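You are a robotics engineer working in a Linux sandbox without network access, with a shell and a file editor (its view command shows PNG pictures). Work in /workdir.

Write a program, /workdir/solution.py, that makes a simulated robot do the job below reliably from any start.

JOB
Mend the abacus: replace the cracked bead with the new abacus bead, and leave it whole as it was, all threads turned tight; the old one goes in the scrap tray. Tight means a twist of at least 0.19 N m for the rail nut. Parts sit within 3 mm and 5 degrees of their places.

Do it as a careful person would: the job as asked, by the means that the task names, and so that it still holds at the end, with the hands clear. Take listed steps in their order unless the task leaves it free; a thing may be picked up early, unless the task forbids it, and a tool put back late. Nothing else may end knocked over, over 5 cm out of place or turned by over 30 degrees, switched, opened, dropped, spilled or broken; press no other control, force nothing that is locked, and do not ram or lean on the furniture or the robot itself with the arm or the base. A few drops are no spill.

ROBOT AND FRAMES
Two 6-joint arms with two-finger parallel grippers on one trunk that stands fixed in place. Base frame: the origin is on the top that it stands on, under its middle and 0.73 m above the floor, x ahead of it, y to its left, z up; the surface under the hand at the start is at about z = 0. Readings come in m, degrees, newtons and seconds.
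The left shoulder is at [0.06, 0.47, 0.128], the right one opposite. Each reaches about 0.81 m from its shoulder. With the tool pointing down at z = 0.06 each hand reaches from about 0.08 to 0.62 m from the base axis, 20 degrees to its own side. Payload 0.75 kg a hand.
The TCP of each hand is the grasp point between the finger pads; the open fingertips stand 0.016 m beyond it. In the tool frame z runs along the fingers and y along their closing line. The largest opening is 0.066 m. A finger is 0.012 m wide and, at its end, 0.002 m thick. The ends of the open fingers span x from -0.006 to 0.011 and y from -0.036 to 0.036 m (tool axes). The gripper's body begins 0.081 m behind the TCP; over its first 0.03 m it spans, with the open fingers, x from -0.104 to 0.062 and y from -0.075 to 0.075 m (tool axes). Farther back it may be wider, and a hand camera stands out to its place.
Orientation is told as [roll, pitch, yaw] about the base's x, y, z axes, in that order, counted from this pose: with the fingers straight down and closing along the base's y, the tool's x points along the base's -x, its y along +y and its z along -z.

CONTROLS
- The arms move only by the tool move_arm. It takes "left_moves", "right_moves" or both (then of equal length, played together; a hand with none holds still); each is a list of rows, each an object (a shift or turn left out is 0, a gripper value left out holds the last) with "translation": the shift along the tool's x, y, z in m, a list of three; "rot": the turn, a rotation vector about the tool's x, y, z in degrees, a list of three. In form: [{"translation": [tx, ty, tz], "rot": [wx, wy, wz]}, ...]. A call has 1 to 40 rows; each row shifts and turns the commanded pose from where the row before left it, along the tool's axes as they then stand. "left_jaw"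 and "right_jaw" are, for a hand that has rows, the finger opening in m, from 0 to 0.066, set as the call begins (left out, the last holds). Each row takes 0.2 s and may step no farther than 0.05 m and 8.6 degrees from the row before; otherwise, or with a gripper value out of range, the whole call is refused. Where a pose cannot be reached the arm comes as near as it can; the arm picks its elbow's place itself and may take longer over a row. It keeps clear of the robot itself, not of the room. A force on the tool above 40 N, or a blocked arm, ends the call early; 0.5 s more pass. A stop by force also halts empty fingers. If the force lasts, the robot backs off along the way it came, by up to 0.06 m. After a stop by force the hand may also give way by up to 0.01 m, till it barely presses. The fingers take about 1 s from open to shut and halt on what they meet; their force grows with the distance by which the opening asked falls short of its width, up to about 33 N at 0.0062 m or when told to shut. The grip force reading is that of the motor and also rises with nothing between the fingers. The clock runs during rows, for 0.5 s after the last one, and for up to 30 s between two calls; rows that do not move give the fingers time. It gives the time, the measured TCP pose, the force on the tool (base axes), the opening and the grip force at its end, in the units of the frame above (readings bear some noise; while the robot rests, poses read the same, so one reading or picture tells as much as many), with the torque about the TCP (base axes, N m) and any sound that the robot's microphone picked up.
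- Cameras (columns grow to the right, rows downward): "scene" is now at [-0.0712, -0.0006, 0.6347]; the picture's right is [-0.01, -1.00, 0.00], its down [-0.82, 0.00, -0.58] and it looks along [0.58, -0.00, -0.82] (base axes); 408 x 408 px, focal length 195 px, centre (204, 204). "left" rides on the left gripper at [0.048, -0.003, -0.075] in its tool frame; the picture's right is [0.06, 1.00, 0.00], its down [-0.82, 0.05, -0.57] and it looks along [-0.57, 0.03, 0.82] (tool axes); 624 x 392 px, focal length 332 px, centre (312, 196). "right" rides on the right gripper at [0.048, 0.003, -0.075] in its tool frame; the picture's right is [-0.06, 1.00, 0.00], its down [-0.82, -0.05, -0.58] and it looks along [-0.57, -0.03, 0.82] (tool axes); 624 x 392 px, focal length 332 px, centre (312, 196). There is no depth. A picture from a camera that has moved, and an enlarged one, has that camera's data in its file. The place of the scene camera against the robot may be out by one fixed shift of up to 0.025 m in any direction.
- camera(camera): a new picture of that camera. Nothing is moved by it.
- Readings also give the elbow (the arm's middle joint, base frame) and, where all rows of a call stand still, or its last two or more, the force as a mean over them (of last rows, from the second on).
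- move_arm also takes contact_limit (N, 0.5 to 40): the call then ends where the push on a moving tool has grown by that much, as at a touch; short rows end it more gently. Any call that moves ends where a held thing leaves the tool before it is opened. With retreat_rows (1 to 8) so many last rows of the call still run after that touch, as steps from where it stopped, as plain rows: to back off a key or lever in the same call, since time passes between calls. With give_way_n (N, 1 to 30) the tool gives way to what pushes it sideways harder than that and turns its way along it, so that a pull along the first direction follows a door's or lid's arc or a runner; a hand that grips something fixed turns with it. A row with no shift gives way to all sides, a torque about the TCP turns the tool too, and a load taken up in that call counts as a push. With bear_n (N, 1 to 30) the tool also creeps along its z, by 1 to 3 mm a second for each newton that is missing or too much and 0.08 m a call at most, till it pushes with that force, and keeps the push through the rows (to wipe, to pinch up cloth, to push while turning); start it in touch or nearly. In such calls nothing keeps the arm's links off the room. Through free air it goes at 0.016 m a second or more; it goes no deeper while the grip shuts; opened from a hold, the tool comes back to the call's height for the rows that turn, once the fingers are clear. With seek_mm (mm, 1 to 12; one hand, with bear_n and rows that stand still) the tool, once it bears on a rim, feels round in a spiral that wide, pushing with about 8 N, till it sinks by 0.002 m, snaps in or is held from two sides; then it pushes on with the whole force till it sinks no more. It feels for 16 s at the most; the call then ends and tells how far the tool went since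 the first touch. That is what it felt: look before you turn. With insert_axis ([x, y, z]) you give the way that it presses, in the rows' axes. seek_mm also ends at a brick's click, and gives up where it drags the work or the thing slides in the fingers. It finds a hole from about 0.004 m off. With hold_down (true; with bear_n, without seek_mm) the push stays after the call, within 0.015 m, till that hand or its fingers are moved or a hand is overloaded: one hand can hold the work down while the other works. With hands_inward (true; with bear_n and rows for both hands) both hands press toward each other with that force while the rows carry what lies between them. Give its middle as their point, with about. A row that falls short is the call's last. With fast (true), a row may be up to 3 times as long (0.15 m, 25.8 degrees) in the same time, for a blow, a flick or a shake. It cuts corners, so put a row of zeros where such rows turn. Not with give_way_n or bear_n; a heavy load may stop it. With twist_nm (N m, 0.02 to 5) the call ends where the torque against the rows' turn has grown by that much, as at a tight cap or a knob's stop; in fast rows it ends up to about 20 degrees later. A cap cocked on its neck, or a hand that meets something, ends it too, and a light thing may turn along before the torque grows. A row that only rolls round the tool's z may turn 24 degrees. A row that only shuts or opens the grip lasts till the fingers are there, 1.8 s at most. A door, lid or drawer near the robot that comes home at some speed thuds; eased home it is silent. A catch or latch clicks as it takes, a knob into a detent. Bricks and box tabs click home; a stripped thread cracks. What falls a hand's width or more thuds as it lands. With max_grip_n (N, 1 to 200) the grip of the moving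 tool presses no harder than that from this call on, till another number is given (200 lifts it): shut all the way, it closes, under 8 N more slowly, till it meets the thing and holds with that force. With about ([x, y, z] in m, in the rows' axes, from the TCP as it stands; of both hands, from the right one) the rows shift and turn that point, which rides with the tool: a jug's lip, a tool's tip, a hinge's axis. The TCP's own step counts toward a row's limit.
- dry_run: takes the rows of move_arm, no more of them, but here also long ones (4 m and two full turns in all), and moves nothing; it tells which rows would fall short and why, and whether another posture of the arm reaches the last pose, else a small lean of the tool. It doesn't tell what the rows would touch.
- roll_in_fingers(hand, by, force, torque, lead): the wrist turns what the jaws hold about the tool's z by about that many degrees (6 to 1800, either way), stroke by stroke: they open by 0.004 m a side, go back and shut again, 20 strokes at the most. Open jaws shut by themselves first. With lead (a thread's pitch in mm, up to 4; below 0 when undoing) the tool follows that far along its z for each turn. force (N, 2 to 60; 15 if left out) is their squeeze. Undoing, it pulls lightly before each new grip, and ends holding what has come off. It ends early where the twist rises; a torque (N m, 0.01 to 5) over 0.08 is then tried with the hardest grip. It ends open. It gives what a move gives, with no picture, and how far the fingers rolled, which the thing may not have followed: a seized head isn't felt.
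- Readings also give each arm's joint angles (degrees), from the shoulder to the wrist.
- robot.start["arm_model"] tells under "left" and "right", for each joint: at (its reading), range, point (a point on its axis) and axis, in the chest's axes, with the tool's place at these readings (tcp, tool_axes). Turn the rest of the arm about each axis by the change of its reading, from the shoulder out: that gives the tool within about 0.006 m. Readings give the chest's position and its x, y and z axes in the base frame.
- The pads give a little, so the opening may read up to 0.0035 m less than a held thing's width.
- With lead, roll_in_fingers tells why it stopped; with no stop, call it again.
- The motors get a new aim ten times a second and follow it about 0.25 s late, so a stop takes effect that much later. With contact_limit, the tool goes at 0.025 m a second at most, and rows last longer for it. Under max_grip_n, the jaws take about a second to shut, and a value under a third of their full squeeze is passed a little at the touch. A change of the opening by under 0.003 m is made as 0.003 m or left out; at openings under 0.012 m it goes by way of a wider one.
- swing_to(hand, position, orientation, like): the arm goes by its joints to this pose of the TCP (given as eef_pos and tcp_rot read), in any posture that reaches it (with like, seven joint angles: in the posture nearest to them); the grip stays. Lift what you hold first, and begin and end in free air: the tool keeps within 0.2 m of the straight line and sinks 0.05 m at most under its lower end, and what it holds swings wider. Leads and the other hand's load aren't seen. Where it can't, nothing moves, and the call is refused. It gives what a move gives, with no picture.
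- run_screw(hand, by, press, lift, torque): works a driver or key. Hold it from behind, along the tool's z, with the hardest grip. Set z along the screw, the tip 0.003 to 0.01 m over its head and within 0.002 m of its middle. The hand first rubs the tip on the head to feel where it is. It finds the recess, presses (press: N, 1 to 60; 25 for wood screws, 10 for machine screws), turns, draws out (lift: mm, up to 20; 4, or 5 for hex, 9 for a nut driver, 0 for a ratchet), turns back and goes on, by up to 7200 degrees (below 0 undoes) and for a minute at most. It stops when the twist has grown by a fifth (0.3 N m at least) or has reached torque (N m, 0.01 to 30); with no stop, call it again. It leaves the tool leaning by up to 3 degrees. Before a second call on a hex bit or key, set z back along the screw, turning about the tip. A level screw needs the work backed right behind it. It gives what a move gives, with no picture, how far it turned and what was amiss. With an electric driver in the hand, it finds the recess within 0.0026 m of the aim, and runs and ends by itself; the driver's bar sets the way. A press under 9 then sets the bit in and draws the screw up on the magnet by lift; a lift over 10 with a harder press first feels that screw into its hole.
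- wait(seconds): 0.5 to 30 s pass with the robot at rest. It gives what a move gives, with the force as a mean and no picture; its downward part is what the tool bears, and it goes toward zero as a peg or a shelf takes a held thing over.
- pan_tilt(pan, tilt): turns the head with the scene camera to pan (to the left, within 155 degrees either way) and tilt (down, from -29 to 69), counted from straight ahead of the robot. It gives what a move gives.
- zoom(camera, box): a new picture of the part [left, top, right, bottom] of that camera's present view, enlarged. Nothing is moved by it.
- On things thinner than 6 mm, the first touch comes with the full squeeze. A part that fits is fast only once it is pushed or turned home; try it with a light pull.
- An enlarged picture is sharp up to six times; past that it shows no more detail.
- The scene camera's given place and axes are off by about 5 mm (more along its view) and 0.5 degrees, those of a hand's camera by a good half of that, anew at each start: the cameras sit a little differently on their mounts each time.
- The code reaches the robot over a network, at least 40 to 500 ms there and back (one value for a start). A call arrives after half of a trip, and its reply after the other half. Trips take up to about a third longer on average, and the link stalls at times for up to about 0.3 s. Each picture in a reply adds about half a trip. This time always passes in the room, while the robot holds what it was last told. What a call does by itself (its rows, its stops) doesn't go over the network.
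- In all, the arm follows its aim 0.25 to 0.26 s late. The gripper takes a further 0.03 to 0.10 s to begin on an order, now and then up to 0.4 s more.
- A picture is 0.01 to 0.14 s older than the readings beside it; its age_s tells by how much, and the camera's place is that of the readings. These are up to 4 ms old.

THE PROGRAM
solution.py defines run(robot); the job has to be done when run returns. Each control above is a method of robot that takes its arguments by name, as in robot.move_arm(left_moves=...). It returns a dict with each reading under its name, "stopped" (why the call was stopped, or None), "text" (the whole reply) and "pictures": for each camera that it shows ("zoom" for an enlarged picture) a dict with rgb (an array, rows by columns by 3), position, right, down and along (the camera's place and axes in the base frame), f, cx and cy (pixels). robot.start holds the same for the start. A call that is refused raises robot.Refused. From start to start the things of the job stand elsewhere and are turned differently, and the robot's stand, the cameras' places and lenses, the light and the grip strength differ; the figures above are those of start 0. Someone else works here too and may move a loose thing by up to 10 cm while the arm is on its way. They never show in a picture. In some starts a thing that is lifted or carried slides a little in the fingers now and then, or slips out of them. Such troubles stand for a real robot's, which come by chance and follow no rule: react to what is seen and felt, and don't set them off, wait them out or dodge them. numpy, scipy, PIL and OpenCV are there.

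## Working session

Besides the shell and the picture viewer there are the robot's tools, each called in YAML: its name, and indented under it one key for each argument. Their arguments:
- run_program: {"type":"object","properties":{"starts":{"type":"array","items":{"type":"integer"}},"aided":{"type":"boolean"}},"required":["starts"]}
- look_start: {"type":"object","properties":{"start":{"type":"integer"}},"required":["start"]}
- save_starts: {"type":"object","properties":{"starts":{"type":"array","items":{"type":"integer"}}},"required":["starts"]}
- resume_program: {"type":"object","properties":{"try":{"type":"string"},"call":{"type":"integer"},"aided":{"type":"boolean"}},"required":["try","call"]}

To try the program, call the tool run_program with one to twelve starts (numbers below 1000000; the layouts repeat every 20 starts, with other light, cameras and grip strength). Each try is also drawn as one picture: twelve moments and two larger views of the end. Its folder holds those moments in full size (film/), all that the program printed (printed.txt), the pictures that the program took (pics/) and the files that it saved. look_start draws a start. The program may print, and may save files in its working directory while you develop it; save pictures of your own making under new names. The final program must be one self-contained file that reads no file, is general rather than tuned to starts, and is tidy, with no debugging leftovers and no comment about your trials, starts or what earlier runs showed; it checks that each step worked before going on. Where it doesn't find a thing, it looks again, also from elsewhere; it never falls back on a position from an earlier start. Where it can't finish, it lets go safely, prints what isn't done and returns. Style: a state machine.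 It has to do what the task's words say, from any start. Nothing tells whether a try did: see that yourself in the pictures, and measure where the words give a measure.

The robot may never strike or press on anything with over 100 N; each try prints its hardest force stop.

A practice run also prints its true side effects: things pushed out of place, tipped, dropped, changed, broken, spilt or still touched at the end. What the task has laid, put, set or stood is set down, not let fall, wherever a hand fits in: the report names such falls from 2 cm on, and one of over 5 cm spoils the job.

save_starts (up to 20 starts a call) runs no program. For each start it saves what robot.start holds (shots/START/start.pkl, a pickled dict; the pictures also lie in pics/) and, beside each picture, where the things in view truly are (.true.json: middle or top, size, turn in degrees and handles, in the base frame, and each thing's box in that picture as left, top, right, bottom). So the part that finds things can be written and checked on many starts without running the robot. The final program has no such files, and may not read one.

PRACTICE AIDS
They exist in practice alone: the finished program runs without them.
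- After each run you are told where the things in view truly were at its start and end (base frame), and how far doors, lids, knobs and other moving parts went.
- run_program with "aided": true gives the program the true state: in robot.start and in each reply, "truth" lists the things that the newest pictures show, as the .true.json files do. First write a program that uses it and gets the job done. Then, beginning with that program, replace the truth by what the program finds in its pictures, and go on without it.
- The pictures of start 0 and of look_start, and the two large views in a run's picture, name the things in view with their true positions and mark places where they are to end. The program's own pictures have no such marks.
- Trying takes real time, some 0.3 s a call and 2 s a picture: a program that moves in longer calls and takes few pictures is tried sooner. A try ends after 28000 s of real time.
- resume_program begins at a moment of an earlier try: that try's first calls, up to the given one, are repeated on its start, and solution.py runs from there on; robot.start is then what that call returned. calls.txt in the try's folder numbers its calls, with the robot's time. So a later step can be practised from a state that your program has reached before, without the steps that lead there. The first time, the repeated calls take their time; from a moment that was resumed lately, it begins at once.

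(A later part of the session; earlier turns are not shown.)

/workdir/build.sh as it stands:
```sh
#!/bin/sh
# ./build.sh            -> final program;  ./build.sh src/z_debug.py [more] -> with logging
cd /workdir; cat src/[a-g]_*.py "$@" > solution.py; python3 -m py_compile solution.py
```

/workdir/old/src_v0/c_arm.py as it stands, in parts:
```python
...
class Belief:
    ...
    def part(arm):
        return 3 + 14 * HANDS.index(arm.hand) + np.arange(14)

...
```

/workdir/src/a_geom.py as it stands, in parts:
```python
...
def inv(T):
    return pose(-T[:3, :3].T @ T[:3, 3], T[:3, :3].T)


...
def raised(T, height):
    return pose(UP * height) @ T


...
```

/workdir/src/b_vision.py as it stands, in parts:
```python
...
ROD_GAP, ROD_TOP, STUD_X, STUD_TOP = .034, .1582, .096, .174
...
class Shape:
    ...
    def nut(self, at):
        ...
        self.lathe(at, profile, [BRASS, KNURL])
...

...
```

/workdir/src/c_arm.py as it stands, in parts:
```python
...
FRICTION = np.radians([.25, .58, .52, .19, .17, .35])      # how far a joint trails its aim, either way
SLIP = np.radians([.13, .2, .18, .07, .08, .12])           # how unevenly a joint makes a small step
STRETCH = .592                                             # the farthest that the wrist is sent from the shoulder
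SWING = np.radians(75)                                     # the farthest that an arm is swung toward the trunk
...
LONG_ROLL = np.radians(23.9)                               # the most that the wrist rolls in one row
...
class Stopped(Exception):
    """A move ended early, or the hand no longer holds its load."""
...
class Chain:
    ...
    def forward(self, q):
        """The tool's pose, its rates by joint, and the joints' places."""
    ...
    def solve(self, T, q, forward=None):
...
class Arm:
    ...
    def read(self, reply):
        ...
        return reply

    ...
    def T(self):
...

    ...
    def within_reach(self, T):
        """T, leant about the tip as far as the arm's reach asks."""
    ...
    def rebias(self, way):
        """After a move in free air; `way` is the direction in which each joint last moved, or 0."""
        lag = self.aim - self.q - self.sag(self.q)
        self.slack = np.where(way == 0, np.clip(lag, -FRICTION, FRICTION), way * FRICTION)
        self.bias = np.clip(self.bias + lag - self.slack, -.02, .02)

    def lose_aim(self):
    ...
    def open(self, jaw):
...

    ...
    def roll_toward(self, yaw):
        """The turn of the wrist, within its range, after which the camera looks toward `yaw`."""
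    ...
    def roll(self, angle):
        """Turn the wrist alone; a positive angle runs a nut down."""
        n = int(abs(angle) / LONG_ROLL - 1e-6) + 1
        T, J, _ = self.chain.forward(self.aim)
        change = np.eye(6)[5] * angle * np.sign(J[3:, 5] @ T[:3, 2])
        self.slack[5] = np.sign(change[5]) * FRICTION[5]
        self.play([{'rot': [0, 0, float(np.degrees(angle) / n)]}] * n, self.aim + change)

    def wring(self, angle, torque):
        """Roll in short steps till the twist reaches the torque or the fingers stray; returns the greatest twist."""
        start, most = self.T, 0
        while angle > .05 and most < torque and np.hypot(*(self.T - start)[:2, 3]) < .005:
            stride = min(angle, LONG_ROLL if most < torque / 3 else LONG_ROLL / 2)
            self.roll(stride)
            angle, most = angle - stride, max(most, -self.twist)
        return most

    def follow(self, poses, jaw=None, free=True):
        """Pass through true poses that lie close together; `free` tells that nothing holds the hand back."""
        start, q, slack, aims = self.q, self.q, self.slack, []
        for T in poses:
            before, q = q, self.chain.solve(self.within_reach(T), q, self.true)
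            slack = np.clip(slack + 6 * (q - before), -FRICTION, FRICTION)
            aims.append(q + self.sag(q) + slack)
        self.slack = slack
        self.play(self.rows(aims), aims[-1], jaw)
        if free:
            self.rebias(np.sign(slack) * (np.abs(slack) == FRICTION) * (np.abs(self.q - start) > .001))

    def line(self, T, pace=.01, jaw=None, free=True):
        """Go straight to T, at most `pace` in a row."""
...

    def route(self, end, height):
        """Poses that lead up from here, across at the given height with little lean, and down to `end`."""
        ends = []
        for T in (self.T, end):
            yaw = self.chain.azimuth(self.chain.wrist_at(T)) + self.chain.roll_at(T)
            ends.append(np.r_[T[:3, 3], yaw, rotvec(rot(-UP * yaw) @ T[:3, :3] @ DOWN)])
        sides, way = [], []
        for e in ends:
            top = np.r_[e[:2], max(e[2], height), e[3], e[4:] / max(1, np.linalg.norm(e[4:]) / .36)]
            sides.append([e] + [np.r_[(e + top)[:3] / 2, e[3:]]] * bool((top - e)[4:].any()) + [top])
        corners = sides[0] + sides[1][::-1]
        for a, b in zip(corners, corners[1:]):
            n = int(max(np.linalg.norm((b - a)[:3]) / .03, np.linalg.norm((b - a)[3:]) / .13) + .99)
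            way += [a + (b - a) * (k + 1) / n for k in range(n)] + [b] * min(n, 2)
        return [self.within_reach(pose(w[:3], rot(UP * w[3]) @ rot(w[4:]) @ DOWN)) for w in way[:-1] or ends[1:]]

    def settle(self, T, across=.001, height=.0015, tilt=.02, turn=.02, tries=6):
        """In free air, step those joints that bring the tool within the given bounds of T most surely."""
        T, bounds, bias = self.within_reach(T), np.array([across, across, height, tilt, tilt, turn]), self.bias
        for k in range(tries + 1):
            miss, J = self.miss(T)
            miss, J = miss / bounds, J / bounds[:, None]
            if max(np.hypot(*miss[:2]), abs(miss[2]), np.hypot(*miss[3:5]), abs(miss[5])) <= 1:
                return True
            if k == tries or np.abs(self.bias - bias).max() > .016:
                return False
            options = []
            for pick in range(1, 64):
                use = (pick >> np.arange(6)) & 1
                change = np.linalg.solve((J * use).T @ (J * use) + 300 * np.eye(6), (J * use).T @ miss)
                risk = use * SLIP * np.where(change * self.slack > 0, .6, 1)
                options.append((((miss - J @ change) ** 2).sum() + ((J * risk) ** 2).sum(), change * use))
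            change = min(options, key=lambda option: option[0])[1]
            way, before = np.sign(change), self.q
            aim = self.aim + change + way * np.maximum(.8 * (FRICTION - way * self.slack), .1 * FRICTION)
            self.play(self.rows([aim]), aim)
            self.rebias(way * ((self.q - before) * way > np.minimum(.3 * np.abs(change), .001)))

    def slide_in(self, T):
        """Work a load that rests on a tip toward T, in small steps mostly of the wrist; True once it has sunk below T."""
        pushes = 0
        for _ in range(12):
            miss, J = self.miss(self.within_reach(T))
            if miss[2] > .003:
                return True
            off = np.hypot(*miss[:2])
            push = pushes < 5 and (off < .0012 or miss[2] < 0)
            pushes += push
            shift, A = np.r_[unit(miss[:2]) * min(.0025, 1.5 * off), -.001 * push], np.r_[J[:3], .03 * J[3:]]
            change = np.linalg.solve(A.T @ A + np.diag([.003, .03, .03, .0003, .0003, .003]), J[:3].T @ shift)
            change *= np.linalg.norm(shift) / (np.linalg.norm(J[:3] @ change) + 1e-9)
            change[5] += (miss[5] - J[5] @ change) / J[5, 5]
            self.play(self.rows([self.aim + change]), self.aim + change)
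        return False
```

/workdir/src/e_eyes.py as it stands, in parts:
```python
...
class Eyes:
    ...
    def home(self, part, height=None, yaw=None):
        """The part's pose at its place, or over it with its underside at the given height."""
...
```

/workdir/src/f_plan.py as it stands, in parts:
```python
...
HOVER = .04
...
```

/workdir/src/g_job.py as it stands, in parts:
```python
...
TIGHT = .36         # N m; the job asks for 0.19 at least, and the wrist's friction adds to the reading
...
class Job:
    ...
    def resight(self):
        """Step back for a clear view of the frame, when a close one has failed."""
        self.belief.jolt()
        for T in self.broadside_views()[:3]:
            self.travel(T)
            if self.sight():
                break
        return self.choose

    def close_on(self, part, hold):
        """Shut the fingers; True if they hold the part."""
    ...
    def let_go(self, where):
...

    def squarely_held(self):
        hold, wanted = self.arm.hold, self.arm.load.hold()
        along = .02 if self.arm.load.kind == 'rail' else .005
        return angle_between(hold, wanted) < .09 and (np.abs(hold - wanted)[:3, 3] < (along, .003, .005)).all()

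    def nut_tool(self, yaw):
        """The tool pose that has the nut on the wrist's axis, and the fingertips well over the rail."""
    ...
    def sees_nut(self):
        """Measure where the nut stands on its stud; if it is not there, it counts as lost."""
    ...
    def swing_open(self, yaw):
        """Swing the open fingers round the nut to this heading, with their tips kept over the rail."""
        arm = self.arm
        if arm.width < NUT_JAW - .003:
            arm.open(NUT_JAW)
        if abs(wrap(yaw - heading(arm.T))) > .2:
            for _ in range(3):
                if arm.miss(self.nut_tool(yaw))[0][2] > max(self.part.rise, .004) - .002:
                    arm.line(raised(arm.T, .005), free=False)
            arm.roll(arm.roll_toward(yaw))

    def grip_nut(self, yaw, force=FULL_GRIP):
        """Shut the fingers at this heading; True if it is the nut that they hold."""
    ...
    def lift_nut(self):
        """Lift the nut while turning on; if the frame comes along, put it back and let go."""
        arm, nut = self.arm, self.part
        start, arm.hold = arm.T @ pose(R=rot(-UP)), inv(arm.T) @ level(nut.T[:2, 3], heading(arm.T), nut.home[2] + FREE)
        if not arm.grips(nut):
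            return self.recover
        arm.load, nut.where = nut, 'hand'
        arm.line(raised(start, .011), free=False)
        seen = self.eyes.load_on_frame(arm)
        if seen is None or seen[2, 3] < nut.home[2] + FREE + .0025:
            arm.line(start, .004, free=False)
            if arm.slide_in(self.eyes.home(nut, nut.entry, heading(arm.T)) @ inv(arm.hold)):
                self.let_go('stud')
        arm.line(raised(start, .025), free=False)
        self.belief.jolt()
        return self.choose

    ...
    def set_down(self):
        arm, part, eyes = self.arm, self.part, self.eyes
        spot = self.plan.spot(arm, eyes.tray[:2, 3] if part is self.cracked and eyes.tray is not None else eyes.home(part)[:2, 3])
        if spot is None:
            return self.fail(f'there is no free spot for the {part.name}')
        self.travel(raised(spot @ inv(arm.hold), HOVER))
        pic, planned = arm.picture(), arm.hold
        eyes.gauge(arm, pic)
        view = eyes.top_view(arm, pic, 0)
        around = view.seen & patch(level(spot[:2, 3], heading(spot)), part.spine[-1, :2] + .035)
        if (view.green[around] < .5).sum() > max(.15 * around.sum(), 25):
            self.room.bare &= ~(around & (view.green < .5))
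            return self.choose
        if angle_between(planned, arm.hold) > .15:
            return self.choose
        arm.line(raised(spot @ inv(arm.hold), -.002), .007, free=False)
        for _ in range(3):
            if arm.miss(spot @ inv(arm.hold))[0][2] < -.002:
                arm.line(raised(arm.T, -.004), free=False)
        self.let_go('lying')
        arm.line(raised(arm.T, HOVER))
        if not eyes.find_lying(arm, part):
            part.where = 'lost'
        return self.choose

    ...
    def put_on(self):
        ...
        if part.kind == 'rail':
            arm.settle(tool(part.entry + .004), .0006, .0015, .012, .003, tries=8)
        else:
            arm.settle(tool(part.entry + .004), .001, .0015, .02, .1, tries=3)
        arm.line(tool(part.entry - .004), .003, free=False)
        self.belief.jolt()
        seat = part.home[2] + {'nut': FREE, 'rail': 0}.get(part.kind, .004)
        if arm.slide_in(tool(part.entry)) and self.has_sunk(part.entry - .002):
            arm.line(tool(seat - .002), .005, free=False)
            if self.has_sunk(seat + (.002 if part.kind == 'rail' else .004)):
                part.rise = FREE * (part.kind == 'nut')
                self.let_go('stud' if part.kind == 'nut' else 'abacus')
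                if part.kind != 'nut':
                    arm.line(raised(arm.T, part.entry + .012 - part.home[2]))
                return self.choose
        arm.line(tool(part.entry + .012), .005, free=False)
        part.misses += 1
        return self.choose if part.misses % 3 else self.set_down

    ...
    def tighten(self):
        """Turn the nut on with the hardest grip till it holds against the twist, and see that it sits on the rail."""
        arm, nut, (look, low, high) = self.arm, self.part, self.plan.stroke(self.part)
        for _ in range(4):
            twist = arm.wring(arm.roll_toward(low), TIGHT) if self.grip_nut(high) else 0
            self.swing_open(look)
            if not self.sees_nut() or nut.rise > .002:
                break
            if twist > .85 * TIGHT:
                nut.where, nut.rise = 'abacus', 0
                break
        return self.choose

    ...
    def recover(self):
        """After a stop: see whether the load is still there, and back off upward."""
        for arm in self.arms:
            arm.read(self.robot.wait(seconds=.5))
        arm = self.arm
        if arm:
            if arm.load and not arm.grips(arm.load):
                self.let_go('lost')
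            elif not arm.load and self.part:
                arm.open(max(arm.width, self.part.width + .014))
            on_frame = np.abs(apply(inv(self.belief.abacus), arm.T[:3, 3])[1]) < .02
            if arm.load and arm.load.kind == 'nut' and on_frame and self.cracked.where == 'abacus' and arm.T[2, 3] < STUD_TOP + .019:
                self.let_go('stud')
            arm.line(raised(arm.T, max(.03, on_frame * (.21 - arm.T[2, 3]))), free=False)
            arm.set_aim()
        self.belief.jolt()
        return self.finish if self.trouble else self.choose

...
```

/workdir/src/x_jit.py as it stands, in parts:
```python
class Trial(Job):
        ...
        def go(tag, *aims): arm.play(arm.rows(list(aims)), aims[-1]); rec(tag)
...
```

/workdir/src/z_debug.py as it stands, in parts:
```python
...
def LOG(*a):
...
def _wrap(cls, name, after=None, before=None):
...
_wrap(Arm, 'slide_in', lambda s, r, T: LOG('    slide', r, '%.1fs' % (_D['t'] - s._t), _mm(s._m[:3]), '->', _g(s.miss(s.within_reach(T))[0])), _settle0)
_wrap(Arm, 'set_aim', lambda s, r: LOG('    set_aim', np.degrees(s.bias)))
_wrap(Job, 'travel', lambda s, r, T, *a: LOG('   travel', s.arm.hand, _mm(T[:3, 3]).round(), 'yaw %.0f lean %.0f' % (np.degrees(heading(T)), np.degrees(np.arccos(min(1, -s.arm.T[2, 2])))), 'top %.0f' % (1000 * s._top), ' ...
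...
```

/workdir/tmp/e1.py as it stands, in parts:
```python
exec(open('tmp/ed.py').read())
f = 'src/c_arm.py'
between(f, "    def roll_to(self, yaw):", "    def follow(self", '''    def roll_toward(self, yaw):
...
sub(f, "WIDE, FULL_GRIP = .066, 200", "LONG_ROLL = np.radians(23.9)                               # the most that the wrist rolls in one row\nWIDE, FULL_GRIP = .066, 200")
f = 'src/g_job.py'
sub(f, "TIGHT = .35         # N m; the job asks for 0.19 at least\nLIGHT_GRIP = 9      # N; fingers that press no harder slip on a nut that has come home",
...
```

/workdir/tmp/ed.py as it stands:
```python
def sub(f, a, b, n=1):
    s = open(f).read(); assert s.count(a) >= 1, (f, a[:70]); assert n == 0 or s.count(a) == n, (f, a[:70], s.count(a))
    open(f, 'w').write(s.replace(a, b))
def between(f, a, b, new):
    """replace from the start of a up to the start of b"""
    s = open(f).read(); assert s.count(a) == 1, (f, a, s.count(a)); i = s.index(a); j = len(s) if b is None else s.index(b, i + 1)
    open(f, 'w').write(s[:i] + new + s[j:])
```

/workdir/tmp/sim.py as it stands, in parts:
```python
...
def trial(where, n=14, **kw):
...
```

```bash
cd /workdir && cat > tmp/e2.py <<'EOF'
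exec(open('tmp/ed.py').read())
f = 'src/c_arm.py'
sub(f, "        self.bias = np.clip(self.bias + lag - self.slack, -.02, .02)\n",
"""        scatter, doubt = np.linalg.inv(self.chain.forward(self.q)[1])[:, :3] * SCATTER, (.8 * FRICTION) ** 2
        noise = scatter @ scatter.T + np.diag(doubt + SLIP ** 2 + (way == 0) * FRICTION ** 2)
        self.bias = np.clip(self.bias + doubt * np.linalg.solve(noise, lag - self.slack), -.02, .02)
""")
sub(f, "STRETCH = .592 ", "SCATTER = .001                                             # how far the aim of any one move is off\nSTRETCH = .592 ")
between(f, "    def wring(self", "    def follow(self", '''    def wring(self, angle, torque, biting):
        """Roll in steps, shorter ones once the thread bites, till the twist reaches the torque or the fingers stray.

        Returns the greatest twist."""
        start, most = self.T, 0
        while angle > .05 and most < torque and np.hypot(*(self.T - start)[:2, 3]) < .005:
            stride = min(angle, LONG_ROLL / 2 if biting or most > torque / 3 else LONG_ROLL)
            self.roll(stride)
            angle, most = angle - stride, max(most, -self.twist)
        return most

''')
sub(f, "    def route(self, end, height):", '''    def pass_height(self, height, way):
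        """Go up (way 1) or down (way -1) at least as far as this height, aiming farther while the joints stick; True if it got there."""
        for extra in (.002, .005, .009):
            short = (height - self.T[2, 3]) * way
            if short > 0:
                self.line(raised(self.T, way * (short + extra)), .005, free=False)
        return (height - self.T[2, 3]) * way <= 0

    def route(self, end, height):''')
between(f, '''        T, bounds, bias = self.within_reach(T), np''', "            options = []", '''        T, bounds, bias = self.within_reach(T), np.array([across, across, height, tilt, tilt, turn]), self.bias
        for k in range(tries + 3):
            miss, J = self.miss(T)
            miss, J = miss / bounds, J / bounds[:, None]
            worst = max(np.hypot(*miss[:2]), abs(miss[2]), np.hypot(*miss[3:5]), abs(miss[5]))
            if worst <= (1 if k < tries else 2) or np.abs(self.bias - bias).max() > .02:
                break
''')
sub(f, """        for _ in range(12):
            miss, J = self.miss(self.within_reach(T))
            if miss[2] > .003:
                return True
            off = np.hypot(*miss[:2])
            push = pushes < 5 and""", """        for steps_left in range(14, -1, -1):
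            miss, J = self.miss(self.within_reach(T))
            if miss[2] > .003 or not steps_left:
                return miss[2] > .003
            off = np.hypot(*miss[:2])
            push = pushes < 7 and""")
sub(f, "self.aim + change)\n        return False\n", "self.aim + change)\n")
f = 'src/g_job.py'
between(f, "            for _ in range(3):\n                if arm.miss(self.nut_tool(yaw))", "            arm.roll(arm.roll_toward(yaw))", """            if not arm.pass_height(self.part.home[2] + .0165, 1):
                raise Stopped('the fingertips do not rise from the rail')
""")
sub(f, "        arm.line(raised(start, .011), free=False)\n", "        arm.line(raised(start, .011), free=False)\n        arm.pass_height(start[2, 3] + .007, 1)\n")
sub(f, """        arm.line(raised(start, .025), free=False)
""", """        arm.line(raised(start, .025), free=False)
        arm.pass_height(STUD_TOP + .025, 1)
""")
between(f, "        arm.line(raised(spot @ inv(arm.hold), -.002), .007, free=False)\n        for _ in range(3):", "        arm.line(raised(arm.T, HOVER))", "        self.lay(spot)\n")
sub(f, """                arm.line(raised(spot @ inv(arm.hold), -.002), .007, free=False)
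                self.let_go('lying')
""", """                self.lay(spot)
""")
sub(f, "    def squarely_held(self):", '''    def lay(self, spot):
        """Lower the load to this pose on the table, and let go."""
        arm, tool = self.arm, spot @ inv(self.arm.hold)
        arm.line(raised(tool, -.002), .007, free=False)
        arm.pass_height(tool[2, 3] + .003, -1)
        self.let_go('lying')

    def squarely_held(self):''')
sub(f, """            arm.line(tool(seat - .002), .005, free=False)
""", """            arm.line(tool(seat - .002), .005, free=False)
            arm.pass_height(tool(seat + (.0015 if part.kind == 'rail' else .003))[2, 3], -1)
""")
between(f, "        for _ in range(4):\n            twist = arm.wring", "        return self.choose\n\n    # ------------------------------------------------------------ states: trouble", """        twists = [0]
        for _ in range(6):
            if self.grip_nut(high):
                twists.append(arm.wring(arm.roll_toward(low), TIGHT, max(twists) > TIGHT / 3))
            self.swing_open(look)
            if not self.sees_nut() or nut.rise > .002:
                break
            if max(twists) > TIGHT or sum(twist > .78 * TIGHT for twist in twists) > 2:      # fingers with a weak grip slip sooner
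                nut.where, nut.rise = 'abacus', 0
                break
""")
sub(f, """            arm.line(raised(arm.T, max(.03, on_frame * (.21 - arm.T[2, 3]))), free=False)
""", """            height = max(arm.T[2, 3] + .03, .21 * on_frame)
            arm.line(raised(arm.T, height - arm.T[2, 3]), free=False)
            arm.pass_height(height - .008, 1)
""")
f = 'src/z_debug.py'
sub(f, "_wrap(Arm, 'set_aim'", "_wrap(Arm, 'pass_height', lambda s, r, h, w: (not r) and LOG('    pass_height failed', h, w))\n_wrap(Arm, 'set_aim'")
EOF
python3 tmp/e2.py && ./build.sh src/z_debug.py && grep -n "settle(" src/[a-g]*.py | cut -c1-150 && cat > tmp/sim3.py <<'EOF'
src = open('tmp/sim.py').read().split("if __name__")[0]; exec(src)
for w in ((.338, .004, .1845), (.338, .196, .1845)): trial(w, 25)
EOF
python3 tmp/sim3.py
```

```text
src/c_arm.py:362:    def settle(self, T, across=.001, height=.0015, tilt=.02, turn=.02, tries=6):
src/g_job.py:151:            arm.settle(raised(self.nut_tool(yaw), .022), .002, .006, tries=3)
src/g_job.py:169:        arm.settle(self.nut_tool(yaw), .001, .0015, .03, .2, tries=4)
src/g_job.py:346:        arm.settle(tool(part.entry + .012), .0015, .004)
src/g_job.py:349:        arm.settle(tool(), .0008, .001, .012, .012)
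src/g_job.py:397:            arm.settle(tool, .0012 + height / 10, .0012 + height / 5, tries=4)
src/g_job.py:440:        arm.settle(raised(tool, .035), .003, .003, tries=2)
src/g_job.py:469:            arm.settle(tool(part.entry + .004), .0006, .0015, .012, .003, tries=8)
src/g_job.py:471:            arm.settle(tool(part.entry + .004), .001, .0015, .02, .1, tries=3)
(0.338, 0.004, 0.1845) xy rms 0.64 p95 1.04 | z rms 1.10 p95 2.13 max 3.7 | steps 1.9 | lift mean 1.1 sd 2.9 max 9.0
(0.338, 0.196, 0.1845) xy rms 0.55 p95 0.92 | z rms 0.83 p95 1.41 max 2.7 | steps 1.2 | lift mean -0.4 sd 1.7 max 4.8
```

```bash
cd /workdir && ls src tmp | head -80 && wc -l src/*.py && cat build.sh && cat src/z_debug.py && cat src/x_jit.py
```

```text
src:
a_geom.py
b_vision.py
c_arm.py
d_room.py
e_eyes.py
f_plan.py
g_job.py
x_dry.py
x_insert.py
x_jit.py
x_tight.py
z_debug.py

tmp:
004_start0.png
004_start3.png
004_start4.png
005_start0.png
a.png
b.png
b_old.py
ba.py
bl.py
c.py
col.py
cover.py
crop.py
d2.py
det.py
dims.py
e1.py
e2.py
ed.py
err.py
f.py
fing.pkl
fing.py
fing2.py
fits.pkl
fp.py
fr.pkl
fr.py
jit.py
k.py
kp.py
lie.py
lie2.py
nm.py
plan.py
plan2.py
r0.npy
r1.npy
rise.py
rise2.py
scenes.png
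sim.py
sim2.py
sim3.py
t1.py
t2.py
t3.py
    66 src/a_geom.py
   361 src/b_vision.py
   397 src/c_arm.py
   114 src/d_room.py
   302 src/e_eyes.py
   139 src/f_plan.py
   580 src/g_job.py
    15 src/x_dry.py
   124 src/x_insert.py
    36 src/x_jit.py
    61 src/x_tight.py
    91 src/z_debug.py
  2286 total
#!/bin/sh
# ./build.sh            -> final program;  ./build.sh src/z_debug.py [more] -> with logging
cd /workdir; cat src/[a-g]_*.py "$@" > solution.py; python3 -m py_compile solution.py


# ================= development only: logging layer
import pickle, traceback, time as _time
np.set_printoptions(precision=2, suppress=True, linewidth=220)
_D = dict(t=0, n=0, log=None, pics=[], job=None, calls=0, recs=[])
def LOG(*a):
    if _D['log']: _D['log'].write('%6.1f ' % _D['t'] + ' '.join(str(x) for x in a) + '\n'); _D['log'].flush()
def _wrap(cls, name, after=None, before=None):
    f = getattr(cls, name)
    def g(self, *a, **k):
        if before: before(self, *a, **k)
        r = f(self, *a, **k)
        if after: after(self, r, *a, **k)
        return r
    g.__name__ = name; setattr(cls, name, g)
def _mm(v): return np.asarray(v) * 1000
def _g(d): return '%s %s' % (_mm(d[:3]), np.degrees(d[3:]))
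def _flush():
    for pic in _D['pics']:
        im = np.where(pic.blind[..., None], pic.rgb * .7 + [0, 0, 50], pic.rgb).astype(np.uint8)
        for u, good in pic.marks.values():
            for a, ok in zip(u.round().astype(int), good):
                if 0 <= a[0] < im.shape[1] and 0 <= a[1] < im.shape[0]: cv2.circle(im, tuple(a.tolist()), 1, (0, 255, 255) if ok else (255, 0, 255), -1)
        cv2.imwrite('v%03d.jpg' % pic.n, im[..., ::-1], [cv2.IMWRITE_JPEG_QUALITY, 88])
    _D['pics'] = []
def _pic(self, r, *a, **k):
    if len(_D['pics']) > 3: _flush()
    _D['n'] += 1; self.n = _D['n']; self.marks = {}; _D['pics'].append(self)
_wrap(Picture, '__init__', _pic)
def _refined(self, r, *a, **k):
    P, N, C = self.visible_edges(4)
    if len(P) >= 12:
        u = self.pic.pixels(apply(self.T, P)); o, s = self.pic.edges(u, N, C, 2)
        self.pic.marks[len(self.shape.bands) > 20] = (u, (np.abs(o) < 1.2) & (s > 3))
    LOG('      fit v%03d n%d %.2f %d' % (self.pic.n, len(self.shape.bands), self.share, self.count), _g(self.offset))
_wrap(Fit, 'refine', _refined)
_wrap(Fit, 'likeness', lambda s, r: LOG('      like %.2f' % r))
def _shot(s, r): _D['recs'].append((r.n, s.hand, r.told, s.mount, s.width, s.T, s.belief.abacus, s.hold, s.load and s.load.kind, [(p.kind, p.where, p.home, p.rise, p.T, p.tilt) for p in _D['job'].eyes.parts]))
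_wrap(Arm, 'picture', _shot)
def _read(s, r, reply):
    _D['t'] = reply.get('time_s', 0); _D['last'] = reply
    if _D['t'] > _D.get('cap', 1350): raise RuntimeError('time cap')
    if reply.get('stopped'): LOG('   STOP', reply['stopped'], 'w', s.width)
    for l in reply.get('text', '').split('\n'):
        if 'sound' in l or 'short' in l: LOG('   TEXT', l[:200])
_wrap(Arm, 'read', _read)
def _settle0(s, T, *a, **k): s._m = s.miss(s.within_reach(T))[0]; s._t = _D['t']
_wrap(Arm, 'settle', lambda s, r, T, *a, **k: LOG('    settle', r, '%.1fs' % (_D['t'] - s._t), _mm(s._m[:3]), '->', _g(s.miss(s.within_reach(T))[0])), _settle0)
_wrap(Arm, 'line', lambda s, r, T, *a, **k: LOG('    line', _mm(T[:3, 3]).round(), 'miss', _g(s.miss(s.within_reach(T))[0])))
_wrap(Arm, 'shut', lambda s, r, *a: LOG('    shut', a, 'w', s.width, 'z %.1f' % (1000 * s.T[2, 3])))
_wrap(Arm, 'roll', lambda s, r, a: LOG('    roll %.0f z %.1f J6 %.0f tw %.2f' % (np.degrees(a), 1000 * s.T[2, 3], np.degrees(s.q[5]), s.twist)))
_wrap(Arm, 'wring', lambda s, r, *a: LOG('    wring %.2f' % r, 'w', s.width, _mm((s.T - s._T0)[:3, 3])), lambda s, *a: setattr(s, '_T0', s.T))
_wrap(Arm, 'slide_in', lambda s, r, T: LOG('    slide', r, '%.1fs' % (_D['t'] - s._t), _mm(s._m[:3]), '->', _g(s.miss(s.within_reach(T))[0])), _settle0)
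_wrap(Arm, 'pass_height', lambda s, r, h, w: (not r) and LOG('    pass_height failed', h, w))
_wrap(Arm, 'set_aim', lambda s, r: LOG('    set_aim', np.degrees(s.bias)))
_wrap(Job, 'travel', lambda s, r, T, *a: LOG('   travel', s.arm.hand, _mm(T[:3, 3]).round(), 'yaw %.0f lean %.0f' % (np.degrees(heading(T)), np.degrees(np.arccos(min(1, -s.arm.T[2, 2])))), 'top %.0f' % (1000 * s._top), 'miss', _mm(s.arm.miss(s.arm.within_reach(T))[0][:3])))
_wrap(Planner, 'route', lambda s, r, *a: setattr(_D['job'], '_top', max(W[2, 3] for W in r)))
_wrap(Eyes, 'gauge', lambda s, r, arm, pic: LOG('    gauge', r, _g(gap(arm.hold, arm.load.hold()))))
_wrap(Eyes, 'sight', lambda s, r, *a: LOG('    sight', r, _mm(s.belief.x[:2]), '%.2f' % np.degrees(s.belief.x[2])))
_wrap(Eyes, 'find_on_stud', lambda s, r, arm, pic, nut: LOG('    stud', r, _mm((inv(s.belief.abacus) @ nut.T)[:3, 3] - nut.home)))
_wrap(Eyes, 'find_on_abacus', lambda s, r, arm, pic, part: LOG('    on_abacus', part.where, _mm(part.T[:3, 3])))
_wrap(Eyes, 'load_on_frame', lambda s, r, arm: LOG('    on_frame', None if r is None else (_mm(r[:3, 3]), _mm(apply(r, arm.load.spine[[0, -1]])[:, 2])), 'belief', _mm((inv(s.belief.abacus) @ arm.T @ arm.hold)[:3, 3])))
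_wrap(Eyes, 'find_lying', lambda s, r, arm, part: LOG('    lying', r, _mm(part.T[:3, 3]), 'yaw %.1f tilt %.0f' % (np.degrees(heading(part.T)), np.degrees(part.tilt))))
_wrap(Eyes, 'redness', lambda s, r, *a: LOG('    redness', len(r), sorted((round(float(v), 2), k) for k, v in r.items())[:3]))
_wrap(Eyes, 'scan', lambda s, r, *a: LOG('    scan v%03d tray' % _D['n'], None if s.tray is None else _mm(s.tray[:2, 3]), [(p.name, _mm(p.T[:2, 3])) for p in s.those('lying')]))
_wrap(Eyes, 'in_tray', lambda s, r, *a: LOG('    in_tray', r))
def _state(name):
    def before(s):
        if name != 'choose': LOG(name.upper(), s.part.name if s.part else '', s.arm.hand if s.arm else '')
    _wrap(Job, name, None, before)
for _n in 'survey inspect resight search unscrew lift_nut look_closer take_off set_down pick_up scrap put_on screw_on tighten recover check finish report'.split(): _state(_n)
def _save():
    job = _D['job']; _flush()
    cv2.imwrite('room.png', np.dstack([job.room.bare * 255, job.room.taken * 255, patch(job.belief.abacus, BOARD) * 255]).astype(np.uint8)[::-1, ::-1])
    pickle.dump((_D['recs'], job.belief.x), open('log.pkl', 'wb'))
class _Spy:
    def __init__(s, r): s._r = r
    def __getattr__(s, k): return getattr(s._r, k)
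    def camera(s, **k):
        r = s._r.camera(**k); t = r.get('truth') or []
        _D['truth'] = t = t.get('things', []) if isinstance(t, dict) else t
        odd = [(x['name'][-8:], x['centre'], x.get('tilt')) for x in t if ('bead' in x['name'] or 'nut' in x['name'] or 'rail' in x['name']) and (x.get('tilt') or 0) > 12]
        if odd: LOG('      TRUTH', odd)
        return r
def run(robot):
    _D['log'] = open('log.txt', 'w'); _D['job'] = job = Job(_Spy(robot))
    try: job.run()
    except Exception: LOG(traceback.format_exc()); print(traceback.format_exc()[-700:])
    finally: _save()
    print('t %.0f stops %d' % (_D['t'], job.stops))


class Trial(Job):
    def choose(self):
        if not self.cracked: return self.inspect
        self.part = nut = self.eyes.nuts[1]
        arm = self.use(nut.arm); look, low, high = self.plan.stroke(nut); nut.note(self.eyes.home(nut))
        self.travel(raised(self.nut_tool((low + high) / 2), .05), NUT_JAW); arm.set_aim()
        aim0 = arm.aim.copy(); out = _D['out'] = []
        def rec(tag): out.append((tag, _D['t'], arm.aim.copy(), arm.q.copy(), arm.chain.forward(arm.q)[0], arm.chain.forward(arm.aim)[0]))
        def go(tag, *aims): arm.play(arm.rows(list(aims)), aims[-1]); rec(tag)
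        def swing(tag, aim):
            T = arm.chain.forward(aim)[0]
            angles = Rotation.from_matrix(T[:3, :3] @ DOWN).as_euler('xyz', degrees=True)
            arm.read(self.robot.swing_to(hand=arm.hand, position=T[:3, 3].tolist(), orientation=angles.tolist(), like=np.insert(np.degrees(aim), 2, 0).tolist()))
            arm.aim = aim; rec(tag)
        e = np.eye(6); up = -np.radians(2.5) * (e[1] + e[2]) * np.sign(-arm.chain.forward(aim0)[1][2, 1])
        for k in range(4): arm.play([{}], arm.aim); rec('A')
        for k in range(16): arm.roll(.3 * (-1) ** k); rec('B')
        for k in range(16): go('C', aim0 + up, aim0 + up, aim0)
        swing('S', aim0)
        for k in range(8): go('d', aim0 + up); go('D', aim0)
        for k in range(8): swing('e', aim0 + up); swing('E', aim0)
        for k in range(10): swing('F', aim0 + up * (k + 1) / 10)
        for k in range(10): swing('F', aim0 + up * (9 - k) / 10)
        for k in range(10): go('G', aim0 + up * (k + 1) / 10)
        for k in range(10): go('G', aim0 + up * (9 - k) / 10)
        pickle.dump(out, open('jit.pkl', 'wb'))
        return self.report


def run(robot):
    _D['log'] = open('log.txt', 'w'); _D['job'] = job = Trial(robot); _D['cap'] = 480
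    try: job.run()
    except Exception: LOG(traceback.format_exc()); print(traceback.format_exc()[-500:])
    finally: _save()
```

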